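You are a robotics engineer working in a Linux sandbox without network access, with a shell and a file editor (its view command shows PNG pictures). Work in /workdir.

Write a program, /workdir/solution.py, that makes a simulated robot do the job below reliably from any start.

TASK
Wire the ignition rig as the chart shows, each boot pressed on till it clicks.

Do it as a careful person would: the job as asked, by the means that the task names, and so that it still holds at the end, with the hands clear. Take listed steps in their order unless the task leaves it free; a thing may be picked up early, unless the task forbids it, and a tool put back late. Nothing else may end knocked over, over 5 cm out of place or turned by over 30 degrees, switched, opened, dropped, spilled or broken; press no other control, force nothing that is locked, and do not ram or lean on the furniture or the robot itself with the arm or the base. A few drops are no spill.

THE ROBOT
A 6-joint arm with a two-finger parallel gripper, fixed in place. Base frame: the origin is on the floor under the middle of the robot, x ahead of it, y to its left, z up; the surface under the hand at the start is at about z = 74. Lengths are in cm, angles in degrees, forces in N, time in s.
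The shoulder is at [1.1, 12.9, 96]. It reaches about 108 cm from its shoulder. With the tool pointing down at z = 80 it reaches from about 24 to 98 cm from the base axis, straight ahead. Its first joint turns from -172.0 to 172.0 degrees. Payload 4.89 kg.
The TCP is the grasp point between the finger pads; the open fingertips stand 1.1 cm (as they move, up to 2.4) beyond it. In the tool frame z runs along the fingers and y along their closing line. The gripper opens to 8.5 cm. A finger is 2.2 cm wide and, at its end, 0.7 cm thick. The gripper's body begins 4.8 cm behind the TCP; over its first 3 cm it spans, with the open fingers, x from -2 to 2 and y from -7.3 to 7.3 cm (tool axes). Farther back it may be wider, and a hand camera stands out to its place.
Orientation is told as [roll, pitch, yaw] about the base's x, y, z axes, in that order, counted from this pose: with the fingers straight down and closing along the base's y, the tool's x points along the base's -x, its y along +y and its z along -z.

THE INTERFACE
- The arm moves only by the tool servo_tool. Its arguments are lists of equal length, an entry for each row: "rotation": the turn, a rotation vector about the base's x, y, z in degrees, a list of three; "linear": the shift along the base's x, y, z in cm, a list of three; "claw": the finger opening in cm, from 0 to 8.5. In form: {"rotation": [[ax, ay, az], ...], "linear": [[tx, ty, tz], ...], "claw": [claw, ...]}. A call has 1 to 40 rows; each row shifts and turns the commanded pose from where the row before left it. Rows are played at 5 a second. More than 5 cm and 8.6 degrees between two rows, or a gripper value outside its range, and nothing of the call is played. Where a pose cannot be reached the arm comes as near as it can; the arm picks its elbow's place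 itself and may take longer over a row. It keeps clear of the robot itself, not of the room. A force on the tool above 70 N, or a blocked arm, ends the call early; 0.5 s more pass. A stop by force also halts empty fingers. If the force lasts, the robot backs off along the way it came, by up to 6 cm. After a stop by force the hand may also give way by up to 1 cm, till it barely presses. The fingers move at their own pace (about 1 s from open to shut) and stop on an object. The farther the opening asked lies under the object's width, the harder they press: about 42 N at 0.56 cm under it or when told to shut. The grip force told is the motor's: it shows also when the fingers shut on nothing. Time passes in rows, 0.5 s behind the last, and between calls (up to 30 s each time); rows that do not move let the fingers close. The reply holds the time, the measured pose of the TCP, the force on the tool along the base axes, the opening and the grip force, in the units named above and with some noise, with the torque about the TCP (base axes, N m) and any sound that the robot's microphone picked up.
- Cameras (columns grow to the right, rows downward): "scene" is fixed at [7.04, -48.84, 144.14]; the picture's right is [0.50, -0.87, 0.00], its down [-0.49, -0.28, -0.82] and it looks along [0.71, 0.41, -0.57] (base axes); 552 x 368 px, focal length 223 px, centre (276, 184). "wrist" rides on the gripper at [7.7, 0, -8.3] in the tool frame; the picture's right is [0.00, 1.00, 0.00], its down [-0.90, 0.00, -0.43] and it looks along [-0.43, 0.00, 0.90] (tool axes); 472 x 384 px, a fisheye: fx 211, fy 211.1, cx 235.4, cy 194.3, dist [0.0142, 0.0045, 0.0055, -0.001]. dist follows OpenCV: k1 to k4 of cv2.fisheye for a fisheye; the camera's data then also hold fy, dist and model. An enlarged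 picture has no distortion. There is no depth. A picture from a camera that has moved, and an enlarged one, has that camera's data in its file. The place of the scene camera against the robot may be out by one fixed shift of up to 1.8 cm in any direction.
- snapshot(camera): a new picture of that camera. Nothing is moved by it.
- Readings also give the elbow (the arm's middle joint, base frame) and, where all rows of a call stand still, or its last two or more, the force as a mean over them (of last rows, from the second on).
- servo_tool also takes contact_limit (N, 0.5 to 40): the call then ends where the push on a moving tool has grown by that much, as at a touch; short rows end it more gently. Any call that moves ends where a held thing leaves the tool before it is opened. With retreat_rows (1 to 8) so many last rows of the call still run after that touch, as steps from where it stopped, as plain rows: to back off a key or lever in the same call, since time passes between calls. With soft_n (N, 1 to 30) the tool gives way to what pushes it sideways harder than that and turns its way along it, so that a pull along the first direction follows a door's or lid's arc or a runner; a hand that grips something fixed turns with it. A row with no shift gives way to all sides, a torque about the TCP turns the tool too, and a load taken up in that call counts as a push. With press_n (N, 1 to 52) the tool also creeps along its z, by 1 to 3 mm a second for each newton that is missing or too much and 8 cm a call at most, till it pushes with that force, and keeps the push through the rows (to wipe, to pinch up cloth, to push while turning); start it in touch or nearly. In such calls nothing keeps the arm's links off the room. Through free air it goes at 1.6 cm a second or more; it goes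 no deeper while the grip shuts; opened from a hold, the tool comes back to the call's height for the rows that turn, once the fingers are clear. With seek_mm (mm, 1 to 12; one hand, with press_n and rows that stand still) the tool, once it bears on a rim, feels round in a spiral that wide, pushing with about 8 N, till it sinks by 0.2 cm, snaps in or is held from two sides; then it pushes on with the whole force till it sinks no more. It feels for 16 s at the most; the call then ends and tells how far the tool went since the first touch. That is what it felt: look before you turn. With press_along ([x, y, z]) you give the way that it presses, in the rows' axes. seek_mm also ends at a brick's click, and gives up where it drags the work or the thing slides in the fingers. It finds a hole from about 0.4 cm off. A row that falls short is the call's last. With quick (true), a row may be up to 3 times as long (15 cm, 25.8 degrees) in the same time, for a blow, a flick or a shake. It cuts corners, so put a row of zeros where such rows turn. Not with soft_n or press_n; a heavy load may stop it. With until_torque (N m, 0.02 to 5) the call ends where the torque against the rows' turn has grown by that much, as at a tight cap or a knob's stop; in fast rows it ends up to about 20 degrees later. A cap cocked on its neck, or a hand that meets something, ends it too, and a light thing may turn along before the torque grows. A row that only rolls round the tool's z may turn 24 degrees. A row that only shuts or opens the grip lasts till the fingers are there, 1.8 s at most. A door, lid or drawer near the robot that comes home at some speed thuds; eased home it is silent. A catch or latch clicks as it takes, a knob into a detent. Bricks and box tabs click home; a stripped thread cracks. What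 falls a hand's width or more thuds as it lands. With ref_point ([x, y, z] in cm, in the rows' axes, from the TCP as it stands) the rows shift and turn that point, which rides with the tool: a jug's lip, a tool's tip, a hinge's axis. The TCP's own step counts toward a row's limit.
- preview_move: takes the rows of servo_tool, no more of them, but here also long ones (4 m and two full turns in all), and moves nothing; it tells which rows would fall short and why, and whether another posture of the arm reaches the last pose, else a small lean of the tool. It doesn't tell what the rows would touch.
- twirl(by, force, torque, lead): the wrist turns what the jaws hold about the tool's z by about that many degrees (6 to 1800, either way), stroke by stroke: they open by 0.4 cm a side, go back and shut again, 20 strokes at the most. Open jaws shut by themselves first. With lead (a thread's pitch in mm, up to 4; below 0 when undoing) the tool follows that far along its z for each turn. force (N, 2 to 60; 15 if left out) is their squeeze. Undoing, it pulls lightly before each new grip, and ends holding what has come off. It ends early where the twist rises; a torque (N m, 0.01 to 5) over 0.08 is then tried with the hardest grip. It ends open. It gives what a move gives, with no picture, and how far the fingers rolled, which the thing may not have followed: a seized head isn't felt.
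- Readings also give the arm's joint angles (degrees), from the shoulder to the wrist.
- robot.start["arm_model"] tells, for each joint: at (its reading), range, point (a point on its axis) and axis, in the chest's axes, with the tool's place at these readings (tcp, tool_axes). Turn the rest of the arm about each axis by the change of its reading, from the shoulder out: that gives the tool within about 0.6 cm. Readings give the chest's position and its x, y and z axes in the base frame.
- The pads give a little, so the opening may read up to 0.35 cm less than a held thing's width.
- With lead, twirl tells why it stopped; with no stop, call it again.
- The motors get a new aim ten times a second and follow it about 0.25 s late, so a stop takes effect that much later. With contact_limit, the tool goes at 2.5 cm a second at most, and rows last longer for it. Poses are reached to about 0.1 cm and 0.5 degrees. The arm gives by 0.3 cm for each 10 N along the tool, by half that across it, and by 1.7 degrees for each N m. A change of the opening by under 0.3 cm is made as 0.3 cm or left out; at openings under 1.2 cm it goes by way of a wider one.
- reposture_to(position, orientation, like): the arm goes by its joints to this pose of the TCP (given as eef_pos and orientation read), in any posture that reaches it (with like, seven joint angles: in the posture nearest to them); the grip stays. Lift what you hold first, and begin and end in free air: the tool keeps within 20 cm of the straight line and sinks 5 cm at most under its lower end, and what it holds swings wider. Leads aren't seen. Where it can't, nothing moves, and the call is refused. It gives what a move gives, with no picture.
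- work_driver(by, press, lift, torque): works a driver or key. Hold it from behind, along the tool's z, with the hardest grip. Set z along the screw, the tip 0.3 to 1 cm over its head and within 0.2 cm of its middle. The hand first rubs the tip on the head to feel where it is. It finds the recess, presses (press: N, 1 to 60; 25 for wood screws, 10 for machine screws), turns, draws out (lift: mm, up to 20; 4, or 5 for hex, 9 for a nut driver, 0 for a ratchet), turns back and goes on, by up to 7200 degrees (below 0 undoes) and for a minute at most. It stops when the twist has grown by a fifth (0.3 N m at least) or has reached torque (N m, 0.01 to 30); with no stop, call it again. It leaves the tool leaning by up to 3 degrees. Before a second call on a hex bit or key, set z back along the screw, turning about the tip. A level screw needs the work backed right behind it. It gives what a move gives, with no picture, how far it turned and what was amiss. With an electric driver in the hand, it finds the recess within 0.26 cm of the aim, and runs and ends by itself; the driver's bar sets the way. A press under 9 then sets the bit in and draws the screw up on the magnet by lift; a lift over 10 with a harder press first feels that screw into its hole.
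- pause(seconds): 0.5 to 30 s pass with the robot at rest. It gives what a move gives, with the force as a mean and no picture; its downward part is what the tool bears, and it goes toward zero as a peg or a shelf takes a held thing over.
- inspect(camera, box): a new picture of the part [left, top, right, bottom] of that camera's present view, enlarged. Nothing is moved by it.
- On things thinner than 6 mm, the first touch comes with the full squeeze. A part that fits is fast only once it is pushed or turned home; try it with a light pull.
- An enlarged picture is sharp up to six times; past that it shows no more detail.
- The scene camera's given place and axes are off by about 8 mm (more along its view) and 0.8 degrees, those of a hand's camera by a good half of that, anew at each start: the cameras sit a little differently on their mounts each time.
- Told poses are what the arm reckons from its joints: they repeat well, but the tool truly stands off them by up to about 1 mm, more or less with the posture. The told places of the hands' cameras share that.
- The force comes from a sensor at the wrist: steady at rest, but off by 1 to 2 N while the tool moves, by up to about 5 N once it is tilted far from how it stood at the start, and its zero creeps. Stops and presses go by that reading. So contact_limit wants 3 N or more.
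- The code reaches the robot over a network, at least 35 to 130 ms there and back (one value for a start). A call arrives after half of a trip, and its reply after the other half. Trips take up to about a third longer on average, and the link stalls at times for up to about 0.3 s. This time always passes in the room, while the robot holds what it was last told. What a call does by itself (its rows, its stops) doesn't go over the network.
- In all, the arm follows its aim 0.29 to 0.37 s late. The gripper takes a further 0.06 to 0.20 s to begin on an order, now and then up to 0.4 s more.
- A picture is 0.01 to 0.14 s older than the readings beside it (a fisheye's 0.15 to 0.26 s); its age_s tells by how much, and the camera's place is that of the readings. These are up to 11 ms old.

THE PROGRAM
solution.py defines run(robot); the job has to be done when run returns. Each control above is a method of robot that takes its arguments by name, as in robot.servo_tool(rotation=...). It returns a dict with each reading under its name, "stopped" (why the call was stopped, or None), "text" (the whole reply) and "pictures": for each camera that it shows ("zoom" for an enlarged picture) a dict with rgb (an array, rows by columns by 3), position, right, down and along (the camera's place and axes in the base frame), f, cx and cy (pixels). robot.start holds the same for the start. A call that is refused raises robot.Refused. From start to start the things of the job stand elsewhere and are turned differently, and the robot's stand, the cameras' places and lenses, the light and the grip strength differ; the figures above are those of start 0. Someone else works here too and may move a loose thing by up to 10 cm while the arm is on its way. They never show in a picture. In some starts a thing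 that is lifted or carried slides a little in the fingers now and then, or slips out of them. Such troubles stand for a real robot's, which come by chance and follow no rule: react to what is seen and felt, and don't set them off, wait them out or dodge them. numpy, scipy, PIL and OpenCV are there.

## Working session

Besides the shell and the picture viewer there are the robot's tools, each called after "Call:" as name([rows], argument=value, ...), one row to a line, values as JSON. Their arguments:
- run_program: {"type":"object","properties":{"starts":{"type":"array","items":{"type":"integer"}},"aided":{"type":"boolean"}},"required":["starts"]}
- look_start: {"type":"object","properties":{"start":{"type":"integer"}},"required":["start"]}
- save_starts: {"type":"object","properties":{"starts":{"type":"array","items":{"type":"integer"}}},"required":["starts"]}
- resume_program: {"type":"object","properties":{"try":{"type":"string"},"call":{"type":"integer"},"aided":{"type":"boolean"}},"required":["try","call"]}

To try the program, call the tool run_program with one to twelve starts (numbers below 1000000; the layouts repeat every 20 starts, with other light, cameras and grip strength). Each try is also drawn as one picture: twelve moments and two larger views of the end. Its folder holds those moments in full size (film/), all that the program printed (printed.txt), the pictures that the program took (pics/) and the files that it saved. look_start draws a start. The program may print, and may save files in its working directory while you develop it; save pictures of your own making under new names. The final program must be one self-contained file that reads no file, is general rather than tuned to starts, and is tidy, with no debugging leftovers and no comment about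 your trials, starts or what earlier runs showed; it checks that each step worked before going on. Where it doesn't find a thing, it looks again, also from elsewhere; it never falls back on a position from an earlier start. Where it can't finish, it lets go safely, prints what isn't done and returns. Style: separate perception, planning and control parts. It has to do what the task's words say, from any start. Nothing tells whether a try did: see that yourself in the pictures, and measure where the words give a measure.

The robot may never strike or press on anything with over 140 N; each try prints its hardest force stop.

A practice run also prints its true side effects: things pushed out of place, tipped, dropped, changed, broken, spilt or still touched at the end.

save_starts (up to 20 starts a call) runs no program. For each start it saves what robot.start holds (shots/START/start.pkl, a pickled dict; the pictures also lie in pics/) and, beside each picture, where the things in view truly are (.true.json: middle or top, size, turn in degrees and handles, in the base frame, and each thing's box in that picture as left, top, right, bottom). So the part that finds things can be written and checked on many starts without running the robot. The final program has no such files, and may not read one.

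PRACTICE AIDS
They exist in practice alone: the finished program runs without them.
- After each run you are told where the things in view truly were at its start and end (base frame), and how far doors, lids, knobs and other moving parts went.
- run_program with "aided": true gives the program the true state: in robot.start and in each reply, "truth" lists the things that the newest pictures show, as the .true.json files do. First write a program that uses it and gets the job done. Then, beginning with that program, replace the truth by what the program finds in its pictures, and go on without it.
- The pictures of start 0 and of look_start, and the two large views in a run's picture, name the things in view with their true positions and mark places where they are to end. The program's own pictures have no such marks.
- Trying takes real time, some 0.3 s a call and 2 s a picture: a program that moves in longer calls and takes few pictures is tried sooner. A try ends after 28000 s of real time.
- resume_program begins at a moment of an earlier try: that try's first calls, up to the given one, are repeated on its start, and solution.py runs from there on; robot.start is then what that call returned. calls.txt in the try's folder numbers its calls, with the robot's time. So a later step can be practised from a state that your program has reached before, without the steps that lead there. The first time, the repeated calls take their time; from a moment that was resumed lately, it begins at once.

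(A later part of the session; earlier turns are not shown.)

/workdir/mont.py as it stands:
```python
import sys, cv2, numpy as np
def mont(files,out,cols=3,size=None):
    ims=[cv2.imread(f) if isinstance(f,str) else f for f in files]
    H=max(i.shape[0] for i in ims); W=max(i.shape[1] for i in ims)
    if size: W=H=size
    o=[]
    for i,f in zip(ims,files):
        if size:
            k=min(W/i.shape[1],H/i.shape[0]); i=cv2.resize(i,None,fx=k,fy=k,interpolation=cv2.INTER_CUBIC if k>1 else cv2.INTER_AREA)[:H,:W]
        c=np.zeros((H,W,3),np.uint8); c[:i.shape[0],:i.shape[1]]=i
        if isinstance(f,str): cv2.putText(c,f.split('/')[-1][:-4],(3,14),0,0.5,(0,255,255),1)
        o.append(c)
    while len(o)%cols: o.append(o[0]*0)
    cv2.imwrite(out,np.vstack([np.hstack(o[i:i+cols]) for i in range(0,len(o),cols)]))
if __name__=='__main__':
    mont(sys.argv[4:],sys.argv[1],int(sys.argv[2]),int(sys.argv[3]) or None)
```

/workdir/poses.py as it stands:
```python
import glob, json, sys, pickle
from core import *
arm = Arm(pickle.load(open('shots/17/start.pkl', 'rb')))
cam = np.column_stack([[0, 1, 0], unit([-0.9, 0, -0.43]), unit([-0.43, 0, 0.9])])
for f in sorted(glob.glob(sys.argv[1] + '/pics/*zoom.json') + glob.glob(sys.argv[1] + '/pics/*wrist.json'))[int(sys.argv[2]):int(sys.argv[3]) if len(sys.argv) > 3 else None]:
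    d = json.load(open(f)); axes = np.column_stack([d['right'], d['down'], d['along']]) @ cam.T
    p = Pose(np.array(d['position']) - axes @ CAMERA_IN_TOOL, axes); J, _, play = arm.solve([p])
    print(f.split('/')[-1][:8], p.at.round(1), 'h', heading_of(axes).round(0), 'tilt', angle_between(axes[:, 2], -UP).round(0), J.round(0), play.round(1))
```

```bash
cd /workdir && python3 poses.py runs/049_start311 8 | awk '{print $1,$2,$3,$4,$5,$6,$7,$8,$9}' | tr -s ' ' | cut -c1-52 | paste - - | head -90
```

```text
035_zoom [ 83.6 -19.9 107.3] h 0.0 tilt 30.0	039_wris [ 68.8 11.4 111.9] h -0.0 tilt 5.0
043_wris [ 69. -51.6 111.9] h -0.0 tilt 5.0	047_zoom [ 73.6 21.5 103.3] h -81.0 tilt 18.0
051_zoom [ 65.2 9.7 103.4] h 9.0 tilt 18.0	054_zoom [ 76.9 1.3 103.3] h 99.0 tilt 18.0
061_zoom [87. 8.3 79.4] h 96.0 tilt 51.0 [[	068_zoom [87.5 4.4 76.3] h 96.0 tilt 51.0 [[
078_zoom [ 83.5 -10.2 88.2] h 75.0 tilt 39.0	092_zoom [ 71. 20.6 103.3] h -66.0 tilt 18.0
095_zoom [ 66. 7.1 103.4] h 24.0 tilt 18.0	098_zoom [ 79.4 2.1 103.4] h 114.0 tilt 18.0
105_zoom [76.8 8. 79.5] h 82.0 tilt 53.0 [[	111_zoom [76.3 4.1 76.5] h 82.0 tilt 52.0 [[
120_zoom [ 83.5 -10.4 88.3] h 75.0 tilt 38.0	135_zoom [ 69.8 0.7 103.4] h -41.0 tilt 43.0
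138_zoom [ 66.8 -9.8 103.3] h 9.0 tilt 43.0	141_zoom [ 73.1 -18.8 103.4] h 59.0 tilt 43.0
147_zoom [78.2 -4. 85.2] h -80.0 tilt 39.0 [[	153_zoom [79.6 -6.8 81.3] h -80.0 tilt 40.0 [[
156_zoom [ 73.5 -21.9 87.4] h 45.0 tilt 37.0	171_zoom [ 77.5 -7.8 107.4] h -96.0 tilt 33.0
174_zoom [ 67.9 -11.1 107.4] h -46.0 tilt 33.0	177_zoom [ 64. -19.9 107.5] h -1.0 tilt 33.0
180_zoom [ 67.5 -28.7 107.4] h 44.0 tilt 33.0	184_wris [ 68.8 11.5 111.9] h 0.0 tilt 5.0
187_wris [ 69. -51.5 111.8] h 0.0 tilt 5.0	190_zoom [ 71.3 -46.1 103.4] h -86.0 tilt 18.0
193_zoom [ 64.3 -49.6 103.4] h -40.0 tilt 18.0	196_zoom [ 62. -57.1 103.4] h 4.0 tilt 18.0
202_zoom [ 71.1 -47.3 81.5] h -97.0 tilt 0.0	218_zoom [ 55.3 -45.5 103.4] h -141.0 tilt 18.0
221_zoom [ 41.9 -44.2 103.4] h -51.0 tilt 18.0	224_zoom [ 40.5 -57.6 103.4] h 39.0 tilt 18.0
230_zoom [ 47.1 -57.6 79.2] h 147.0 tilt 53.0	234_zoom [ 50.4 -59.7 76.2] h 147.0 tilt 54.0
242_zoom [ 83.9 -17.7 88.4] h 90.0 tilt 36.0	254_zoom [ 82. -4.9 103.4] h -61.0 tilt 43.0
257_zoom [ 80.2 -14.6 104.6] h -11.0 tilt 31.0	260_zoom [ 78.3 -24.3 103.3] h 39.0 tilt 43.0
266_zoom [ 89.5 -12.4 85.3] h -99.0 tilt 36.0	272_zoom [ 88.3 -15. 81.1] h -99.0 tilt 36.0
277_zoom [ 68.4 -21.2 87.1] h -0.0 tilt 38.0	289_zoom [ 70.4 -9.3 107.5] h -61.0 tilt 33.0
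293_zoom [ 64.5 -16.6 107.4] h -16.0 tilt 33.0	296_zoom [ 65.6 -26.1 107.4] h 29.0 tilt 33.0
299_zoom [ 74. -32.2 107.4] h 79.0 tilt 33.0	302_wris [ 68.9 11.5 111.9] h 0.0 tilt 5.0
305_wris [ 68.8 -51.5 111.9] h 0.0 tilt 5.0	308_zoom [ 55.5 11.9 103.4] h -88.0 tilt 18.0
311_zoom [ 45.8 1.4 103.4] h 2.0 tilt 18.0	315_zoom [ 56.2 -8.4 103.4] h 92.0 tilt 18.0
320_zoom [54.5 -1.8 79.5] h 109.0 tilt 52.0 [[	326_zoom [55.7 -5.5 76.4] h 109.0 tilt 52.0 [[
334_zoom [70.4 -8.2 89.6] h -60.0 tilt 39.0 [[	347_zoom [ 61.7 -1.5 103.9] h -61.0 tilt 43.0
350_zoom [ 56. -9.6 103.9] h -11.0 tilt 43.0	353_zoom [ 58.3 -19. 103.9] h 39.0 tilt 43.0
358_zoom [ 62.5 -14.4 85.3] h 19.0 tilt 49.0	364_zoom [ 66. -13.2 82. ] h 19.0 tilt
368_zoom [ 72. -24.7 88.4] h 90.0 tilt 36.0	378_zoom [ 70.4 -9.2 107.3] h -61.0 tilt 33.0
381_zoom [ 64.5 -16.7 107.5] h -16.0 tilt 33.0	384_zoom [ 65.6 -26.1 107.4] h 29.0 tilt 33.0
387_zoom [ 74.1 -32.1 107.4] h 79.0 tilt 33.0	391_wris [ 68.9 11.6 111.9] h 0.0 tilt 5.0
394_wris [ 68.9 -51.5 111.9] h 0.0 tilt 5.0	397_zoom [ 79.8 -38.3 103.4] h -78.0 tilt 18.0
400_zoom [ 73.5 -42.8 103.3] h -32.0 tilt 18.0	403_zoom [ 72.1 -50.5 103.3] h 13.0 tilt 18.0
408_zoom [ 81.8 -43.5 81.4] h -116.0 tilt 1.0	423_zoom [ 63.1 -49.2 103.4] h -138.0 tilt 18.0
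426_zoom [ 49.5 -48.4 103.4] h -48.0 tilt 18.0	429_zoom [ 48.6 -62. 103.4] h 42.0 tilt 18.0
435_zoom [ 55.4 -59.6 79.3] h 159.0 tilt 53.0	439_zoom [ 59.1 -61. 76.4] h 159.0 tilt 54.0
445_zoom [ 83.4 -25.5 88.3] h 75.0 tilt 37.0	458_zoom [ 83.1 -12.9 103.4] h -67.0 tilt 43.0
461_zoom [ 80.2 -22.5 104.6] h -17.0 tilt 31.0	464_zoom [ 77.5 -31.8 103.4] h 33.0 tilt 43.0
470_zoom [ 89.4 -21.1 85.5] h -99.0 tilt 32.0	476_zoom [ 88.2 -23.5 81.3] h -99.0 tilt 32.0
480_zoom [ 74.6 -27.1 87.3] h 105.0 tilt 36.0	493_zoom [ 70.4 -9.3 107.6] h -61.0 tilt 33.0
496_zoom [ 64.5 -16.6 107.4] h -16.0 tilt 33.0	499_zoom [ 65.6 -26. 107.4] h 29.0 tilt 33.0
502_zoom [ 74.1 -32.2 107.5] h 79.0 tilt 33.0	505_wris [ 68.9 11.5 111.8] h 0.0 tilt 5.0
508_wris [ 68.9 -51.5 111.8] h -0.0 tilt 5.0	511_zoom [ 83.6 20.6 103.5] h -82.0 tilt 18.0
514_zoom [ 75.1 9.2 103.3] h 8.0 tilt 18.0	517_zoom [ 86.5 0.5 103.3] h 97.0 tilt 18.0
523_zoom [87.1 7.9 79.6] h 100.0 tilt 50.0 [[	529_zoom [87.7 4.1 76.4] h 100.0 tilt 50.0 [[
536_zoom [ 83.1 -32.7 88.3] h 60.0 tilt 42.0	549_zoom [ 75.9 -16.9 103.4] h -71.0 tilt 43.0
552_zoom [ 67.9 -24.5 103.4] h -22.0 tilt 43.0	555_zoom [ 68.7 -35.6 103.3] h 28.0 tilt 43.0
559_zoom [ 70.3 -9.2 107.4] h -61.0 tilt 33.0	562_zoom [ 64.5 -16.7 107.5] h -16.0 tilt 33.0
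566_zoom [ 65.6 -26. 107.4] h 29.0 tilt 33.0	569_zoom [ 74.1 -32.2 107.5] h 79.0 tilt 33.0
572_zoom [ 67.6 -16.8 107.1] h -56.0 tilt 43.0	575_zoom [ 62.6 -25.2 107.1] h -7.0 tilt 43.0
578_zoom [ 65.7 -34.5 107.2] h 44.0 tilt 43.0	583_zoom [ 81.2 -34.7 88.4] h 50.0 tilt 37.0
596_zoom [ 75.1 -20.6 103.8] h -57.0 tilt 43.0	599_zoom [ 69.8 -28.9 103.8] h -7.0 tilt 43.0
602_zoom [ 72.9 -38.3 103.6] h 43.0 tilt 43.0	607_zoom [ 80.5 -34.3 88.4] h 40.0 tilt 37.0
618_zoom [ 75.2 -20.5 103.8] h -57.0 tilt 43.0	621_zoom [ 70. -28.8 103.7] h -7.0 tilt 43.0
624_zoom [ 73. -38.1 103.6] h 43.0 tilt 43.0	628_zoom [ 77.8 -7.8 107.5] h -96.0 tilt 33.0
631_zoom [ 67.8 -11.1 107.4] h -46.0 tilt 33.0	634_zoom [ 64. -19.8 107.4] h -1.0 tilt 33.0
637_zoom [ 67.5 -28.6 107.4] h 44.0 tilt 33.0	641_zoom [ 73.1 -22.5 103.9] h -36.0 tilt 43.0
644_zoom [ 71.1 -32.2 103.7] h 14.0 tilt 43.0	647_zoom [ 75.7 -38.7 103.8] h 54.0 tilt 43.0
651_zoom [ 73.3 -8.2 107.4] h -76.0 tilt 33.0	654_zoom [ 65.8 -13.7 107.4] h -31.0 tilt 33.0
657_zoom [ 64.4 -23. 107.5] h 14.0 tilt 33.0	660_zoom [ 71. -31.1 107.5] h 64.0 tilt 33.0
663_zoom [ 76.4 -21.7 105.2] h -40.0 tilt 43.0	666_zoom [ 73.8 -31.1 105.3] h 10.0 tilt 43.0
669_zoom [ 81.2 -36.2 107.3] h 60.0 tilt 31.0	675_zoom [ 79.7 -34.9 87.3] h 40.0 tilt 50.0
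687_zoom [ 72.8 -22.5 103.7] h -42.0 tilt 43.0	690_zoom [ 70.1 -32. 103.7] h 8.0 tilt 43.0
693_zoom [ 75.3 -40.2 103.6] h 58.0 tilt 43.0	698_zoom [ 81.1 -39. 85.3] h 61.0 tilt 46.0
705_zoom [ 82.5 -35.7 81.8] h 61.0 tilt 46.0	708_zoom [ 68.4 -26.2 87.3] h 15.0 tilt 35.0
718_zoom [ 74.4 -7.8 107.4] h -81.0 tilt 33.0	721_zoom [ 65.8 -13.7 107.4] h -31.0 tilt 33.0
724_zoom [ 64.4 -23.1 107.5] h 14.0 tilt 33.0	727_zoom [ 70.1 -30.7 107.4] h 59.0 tilt 33.0
```

```bash
cd /workdir && python3 mont.py m1.png 4 380 runs/049_start315/pics/{289,293,303,315,319,322,327,332}_zoom.png && python3 mont.py m2.png 4 380 runs/049_start311/pics/{068,078,549,552,555,596,599,644,666,687,690,705}_zoom.png; grep -n "" runs/049_start315/calls.txt | sed -n '255,272p'
```

```text
255:255 631.0 s servo_tool
256:256 632.5 s servo_tool
257:257 641.7 s servo_tool
258:258 645.0 s servo_tool
259:259 650.0 s servo_tool
260:260 651.1 s pause
261:261 651.2 s inspect
262:262 653.5 s servo_tool
263:263 654.6 s pause
264:264 654.7 s inspect
265:265 657.1 s servo_tool
266:266 658.1 s pause
267:267 658.2 s inspect
268:268 660.8 s servo_tool
269:269 661.9 s pause
270:270 662.0 s inspect
271:271 671.4 s servo_tool
272:272 672.5 s pause
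```

View /workdir/m1.png

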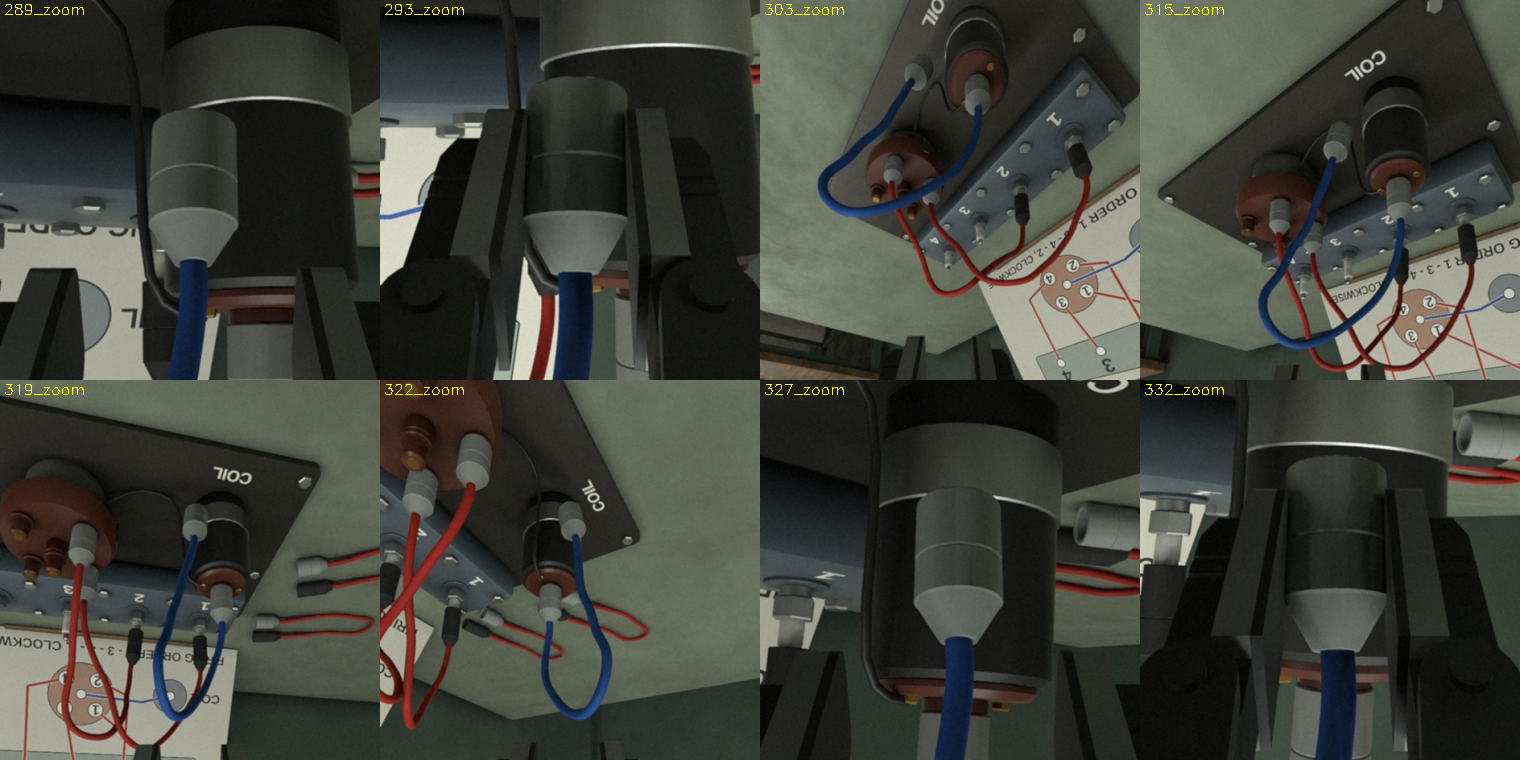

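View /workdir/m2.png

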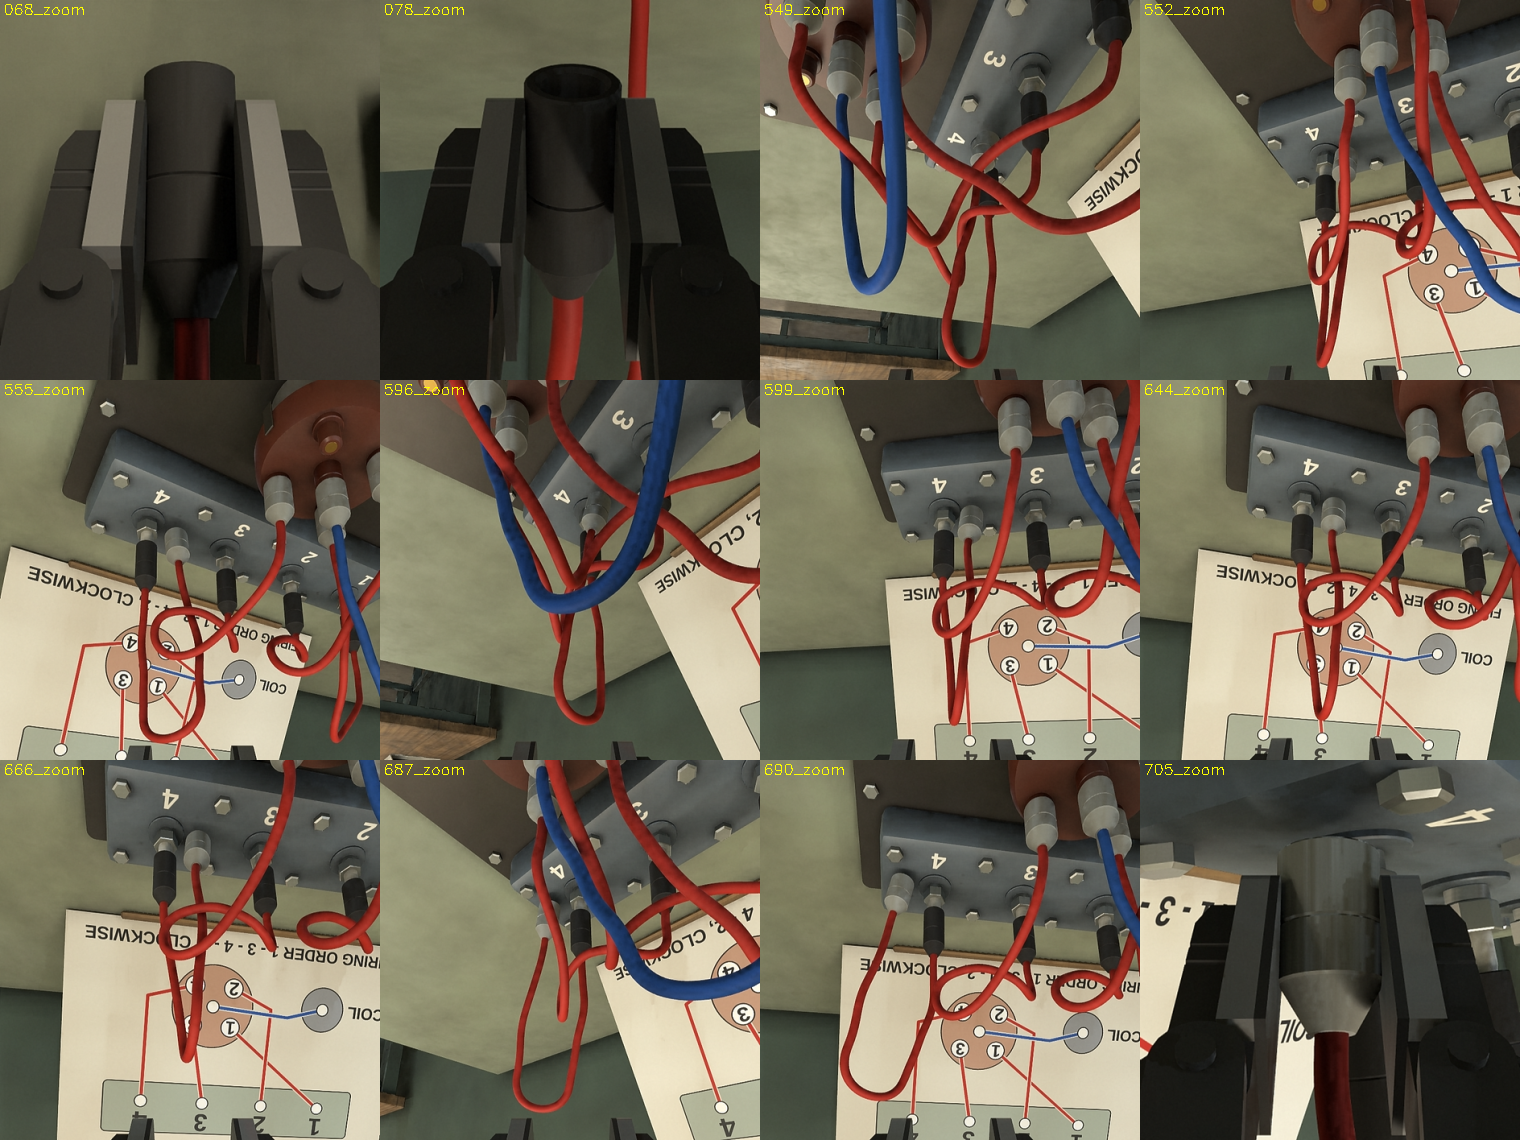

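```bash
cd /workdir && sed -n '243,258p' runs/049_start315/calls.txt; python3 poses.py runs/048_start301 8 | awk '{print $1,$2,$3,$4,$5,$6,$7,$8,$9}' | tr -s ' ' | grep -v -e "10[0-9]\.[0-9]*\]" -e "11[0-9]\.[0-9 ]*\]" -e "e+0" -e "10[0-9]\. \]" | cut -c1-46 | paste - - -
```

```text
243 585.9 s inspect
244 605.9 s servo_tool
245 609.0 s servo_tool
246 617.0 s servo_tool
247 618.1 s pause
248 618.2 s inspect
249 621.2 s servo_tool
250 623.1 s servo_tool
251 624.2 s pause
252 624.3 s inspect
253 628.0 s servo_tool
254 629.0 s pause
255 631.0 s servo_tool
256 632.5 s servo_tool
257 641.7 s servo_tool
258 645.0 s servo_tool
061_zoom [ 66.3 -39.2 79.5] h -110.0 tilt 53.0	069_zoom [ 67.5 -35.3 76.5] h -110.0 tilt 53.0	078_zoom [78.9 7.8 88.4] h -105.0 tilt 37.0 [[
106_zoom [ 66.1 -39. 79.6] h -110.0 tilt 53.0	112_zoom [ 67.5 -35.2 76.6] h -110.0 tilt 53.0	120_zoom [78.9 8. 88.4] h -105.0 tilt 37.0 [[
146_zoom [72.3 11.2 84.7] h -69.0 tilt 45.0 [[	153_zoom [73.8 8. 81.3] h -69.0 tilt 45.0 [[	157_zoom [68. -7.1 87.4] h 45.0 tilt 37.0 [[-3
202_zoom [ 73.7 -28.4 81.7] h -78.0 tilt 0.0	230_zoom [ 49.4 -46.7 79.5] h 148.0 tilt 53.0	235_zoom [ 52.6 -48.6 76.5] h 148.0 tilt 53.0
243_zoom [78.5 -3. 88.5] h 90.0 tilt 36.0 [[	267_zoom [84.2 -5.9 84.7] h 101.0 tilt 44.0 [[	271_zoom [83. -2.6 81.1] h 101.0 tilt 44.0 [[
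276_zoom [62.8 -6.4 87.4] h -0.0 tilt 38.0 [[-	319_zoom [61. 21.6 79.4] h 62.0 tilt 53.0 [[	323_zoom [59.1 18. 76.5] h 62.0 tilt 53.0 [[
331_zoom [64.9 6.8 89.8] h -60.0 tilt 39.0 [[	354_zoom [57.5 -0.2 85.3] h 29.0 tilt 49.0 [[-	358_zoom [60.8 1.6 82.1] h 30.0 tilt 49.0 [[-3
362_zoom [66.5 -9.8 88.5] h 90.0 tilt 36.0 [[	407_zoom [74.8 24.2 81.5] h 81.0 tilt 0.0 [[	435_zoom [57.8 31.6 79.1] h -84.0 tilt 56.0 [[
441_zoom [57.5 35.9 76.3] h -84.0 tilt 56.0 [[	448_zoom [ 78.1 -10.3 88.4] h 75.0 tilt 38.0	473_zoom [84.9 -7.6 85.1] h -120.0 tilt 41.0 [
477_zoom [ 82.6 -10. 81.3] h -120.0 tilt 41.0	481_zoom [ 69.1 -12.1 87.3] h 105.0 tilt 38.0	522_zoom [75.1 20.2 81.7] h 53.0 tilt 0.0 [[
546_zoom [47.9 30.3 79.6] h -56.0 tilt 52.0 [[	552_zoom [45.5 33.5 76.5] h -56.0 tilt 52.0 [[	558_zoom [ 78.5 -18.2 88.5] h 90.0 tilt 38.0
583_zoom [ 69.4 -18.2 84.4] h 20.0 tilt 49.0	589_zoom [ 73. -17. 81.1] h 20.0 tilt 49.0	592_zoom [ 63. -11.2 87.4] h 15.0 tilt 38.0
```

```bash
cd /workdir && python3 mont.py m1.png 4 380 runs/048_start301/pics/{069,078,112,120}_zoom.png; cat > solution.py <<'EOF'
def run(robot):
    print({k: robot.start.get(k) for k in ("stopped", "heard", "force", "opening", "eef_pos")})
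EOF
```

```text
(no output)
```

Call:
resume_program(try="049_start315", call=253)

```text
start 315: the program ran to its end; ended at 628 s after 0 calls; force stops 0; side effects: ig coil lead is still touched; picture: runs/050_start315/film.png
truly, at the start (base frame, cm): blue coil lead middle [55.4, 22.7, 74.4]; short tower boot middle [55.9, 13.6, 74.9], turned -63.0 degrees; short tower boot middle [60.1, 14.9, 74.9], turned -92.0 degrees; red plug lead middle [69.0, 21.9, 74.4]; short tower boot middle [70.9, 12.8, 74.9], turned -59.0 degrees; long plug boot middle [74.7, 15.1, 74.8], turned -65.0 degrees; red plug lead middle [82.9, 21.5, 74.4]; short tower boot middle [82.9, 12.2, 74.9], turned -71.0 degrees; long plug boot middle [87.1, 13.7, 74.8], turned -76.0 degrees; red plug lead middle [62.7, -39.2, 74.4]; short tower boot middle [64.7, -30.2, 74.9], turned -112.0 degrees; long plug boot middle [68.5, -32.5, 74.8], turned -65.0 degrees; red plug lead middle [72.6, -47.0, 74.4]
truly, at the end (base frame, cm): blue coil lead middle [62.0, -2.9, 91.9]; short tower boot middle [66.0, 0.5, 85.2], turned 121.0 degrees; short tower boot middle [60.3, -4.5, 81.6], turned 122.0 degrees; red plug lead middle [69.0, 21.9, 74.4]; short tower boot middle [70.9, 12.8, 74.9], turned -59.0 degrees; long plug boot middle [74.7, 15.1, 74.8], turned -65.0 degrees; red plug lead middle [82.9, 21.5, 74.4]; short tower boot middle [82.9, 12.2, 74.9], turned -71.0 degrees; long plug boot middle [87.1, 13.7, 74.8], turned -76.0 degrees; red plug lead middle [71.5, -9.1, 90.8]; short tower boot middle [64.4, -11.1, 82.6], turned -9.0 degrees; long plug boot middle [78.7, -6.3, 83.3], turned 89.0 degrees; red plug lead middle [74.0, -5.0, 91.0]; short tower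 boot middle [69.1, -11.1, 82.6], turned 8.0 degrees; long plug boot middle [78.7, 1.4, 83.3], turned -106.0 degrees
{'stopped': 'stopped in row 4: the held thing left the tool; the commanded pose is now the measured one', 'heard': None, 'force': [-0.4, 0.6, 0.1], 'opening': 0.35, 'eef_pos': [61.12, -3.85, 84.49]}
```

```bash
cd /workdir && cp final_v6.py solution.py && cmp solution.py runs/049_start318/solution.py && echo restored
```

```text
restored
```

View /workdir/m1.png

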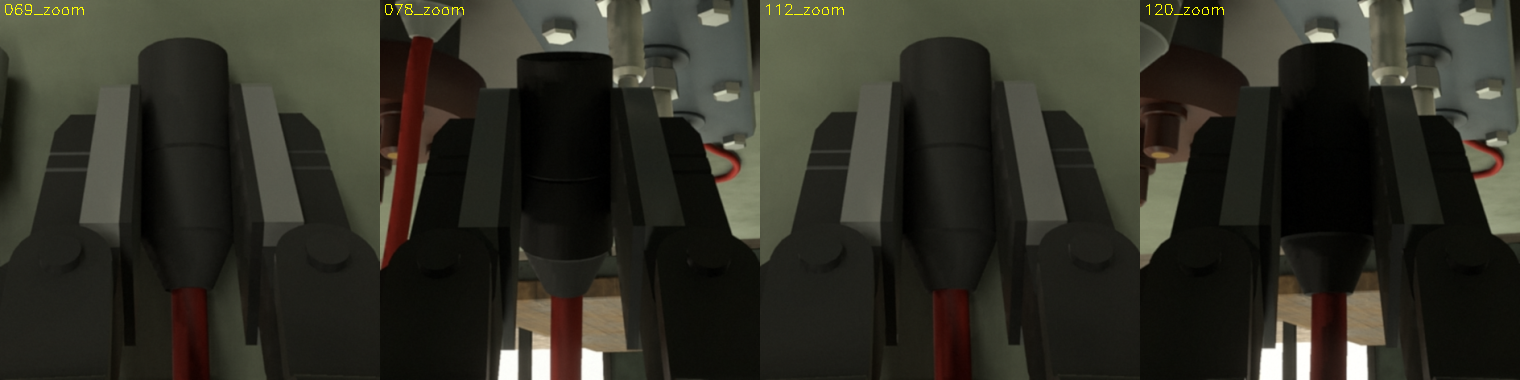

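```bash
cd /workdir && cmp solution.py final_v6.py && sed -n 1,45p solution.py && echo ... && echo "comments:" && grep -n "#" solution.py | grep -v -e "# ===" -e "# ----" | cut -c1-150 && echo "suspects:" && grep -n -i -E "open\(|truth|pickle|debug|todo|trial|start [0-9]|earlier run|imwrite|print\(" solution.py | cut -c1-150; python3 - <<'EOF'
import ast,re,collections
s=open('solution.py').read(); t=ast.parse(s)
words=collections.Counter(re.findall(r'[A-Za-z_]\w*',s))
names=set()
for n in ast.walk(t):
    if isinstance(n,(ast.FunctionDef,ast.ClassDef)): names.add(n.name)
    if isinstance(n,(ast.Import,ast.ImportFrom)): names|={(a.asname or a.name) for a in n.names}
    if isinstance(n,ast.Name) and isinstance(n.ctx,ast.Store): names.add(n.id)
print('used once:',sorted(n for n in names if words[n]==1))
print('longest line',max(map(len,s.splitlines())),'lines',len(s.splitlines()))
EOF
```

```text
"""Wire the ignition rig as its chart shows, pressing each boot on till it clicks.

A lead is picked up by one boot with a slanted hand, turned upright and pressed
on.  It keeps its U shape, so its other boot then hangs beside the first; that
one is found, taken and pressed on in turn.

Lengths are in cm, angles in degrees, forces in N.
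"""
from collections import Counter
from contextlib import suppress
from dataclasses import dataclass, replace
from functools import cache, cached_property, reduce
from heapq import merge
from itertools import combinations, groupby, islice, permutations, product

import cv2
import numpy as np
from scipy.ndimage import grey_erosion, uniform_filter1d
from scipy.optimize import least_squares, linear_sum_assignment
from scipy.spatial import cKDTree
from scipy.spatial.transform import Rotation

# =============================================================================
# Geometry and the shapes of the parts
# =============================================================================

UP = np.array([0.0, 0.0, 1.0])
TOOL_DOWN = np.diag([-1.0, 1.0, -1.0])
CAMERA_IN_TOOL = np.array([7.7, 0.0, -8.3])
TABLE_GUESS = 74.0
BRASS_RADIUS = 0.37
CHAMFER = 0.04
CABLE_RADIUS = 0.28
CABLE_LENGTH = 29.5


class Setback(Exception):
    """A step did not work; the job can go on after a new look."""


class Stuck(Exception):
    """The job cannot go on."""


def unit(v):
...
comments:
24:# Geometry and the shapes of the parts
290:# Perception
970:# Planning
1709:# Control
1825:# The job
1839:        self.seated = set()      # terminals with a boot clicked on
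1840:        self.fitted = {}         # for each wire with a seated end: its lead, a seated boot first
1841:        self.patches = []        # (colour, points) of the leads on the table
1842:        self.lead_place = None   # where the loose lead that is next was last
1843:        self.way_in = []         # the poses by which the hand came to a lead
1844:        self.trail = []          # the poses since the fingers shut on that lead
1845:        self.failed = []         # grips that were tried since the last click
1846:        self.tries = 0           # earlier tries at the wire in hand
suspects:
662:        def misses(trial):
664:                np.sum((view.project(outline_points(trial, view.camera.at, rows)[0]) - edges) * normals, axis=1)
668:            trial = nudged(boot, change)
669:            return np.r_[misses(trial), leash(trial) if leash else []]
2207:                print(f"Trying again: {setback}.")
2224:        print(f"Stopped: {trouble}.")
2227:        print("Not done: no lead is fitted.")
2229:        print(f"Not done: {wire}.")
used once: ['__str__']
longest line 120 lines 2229
```

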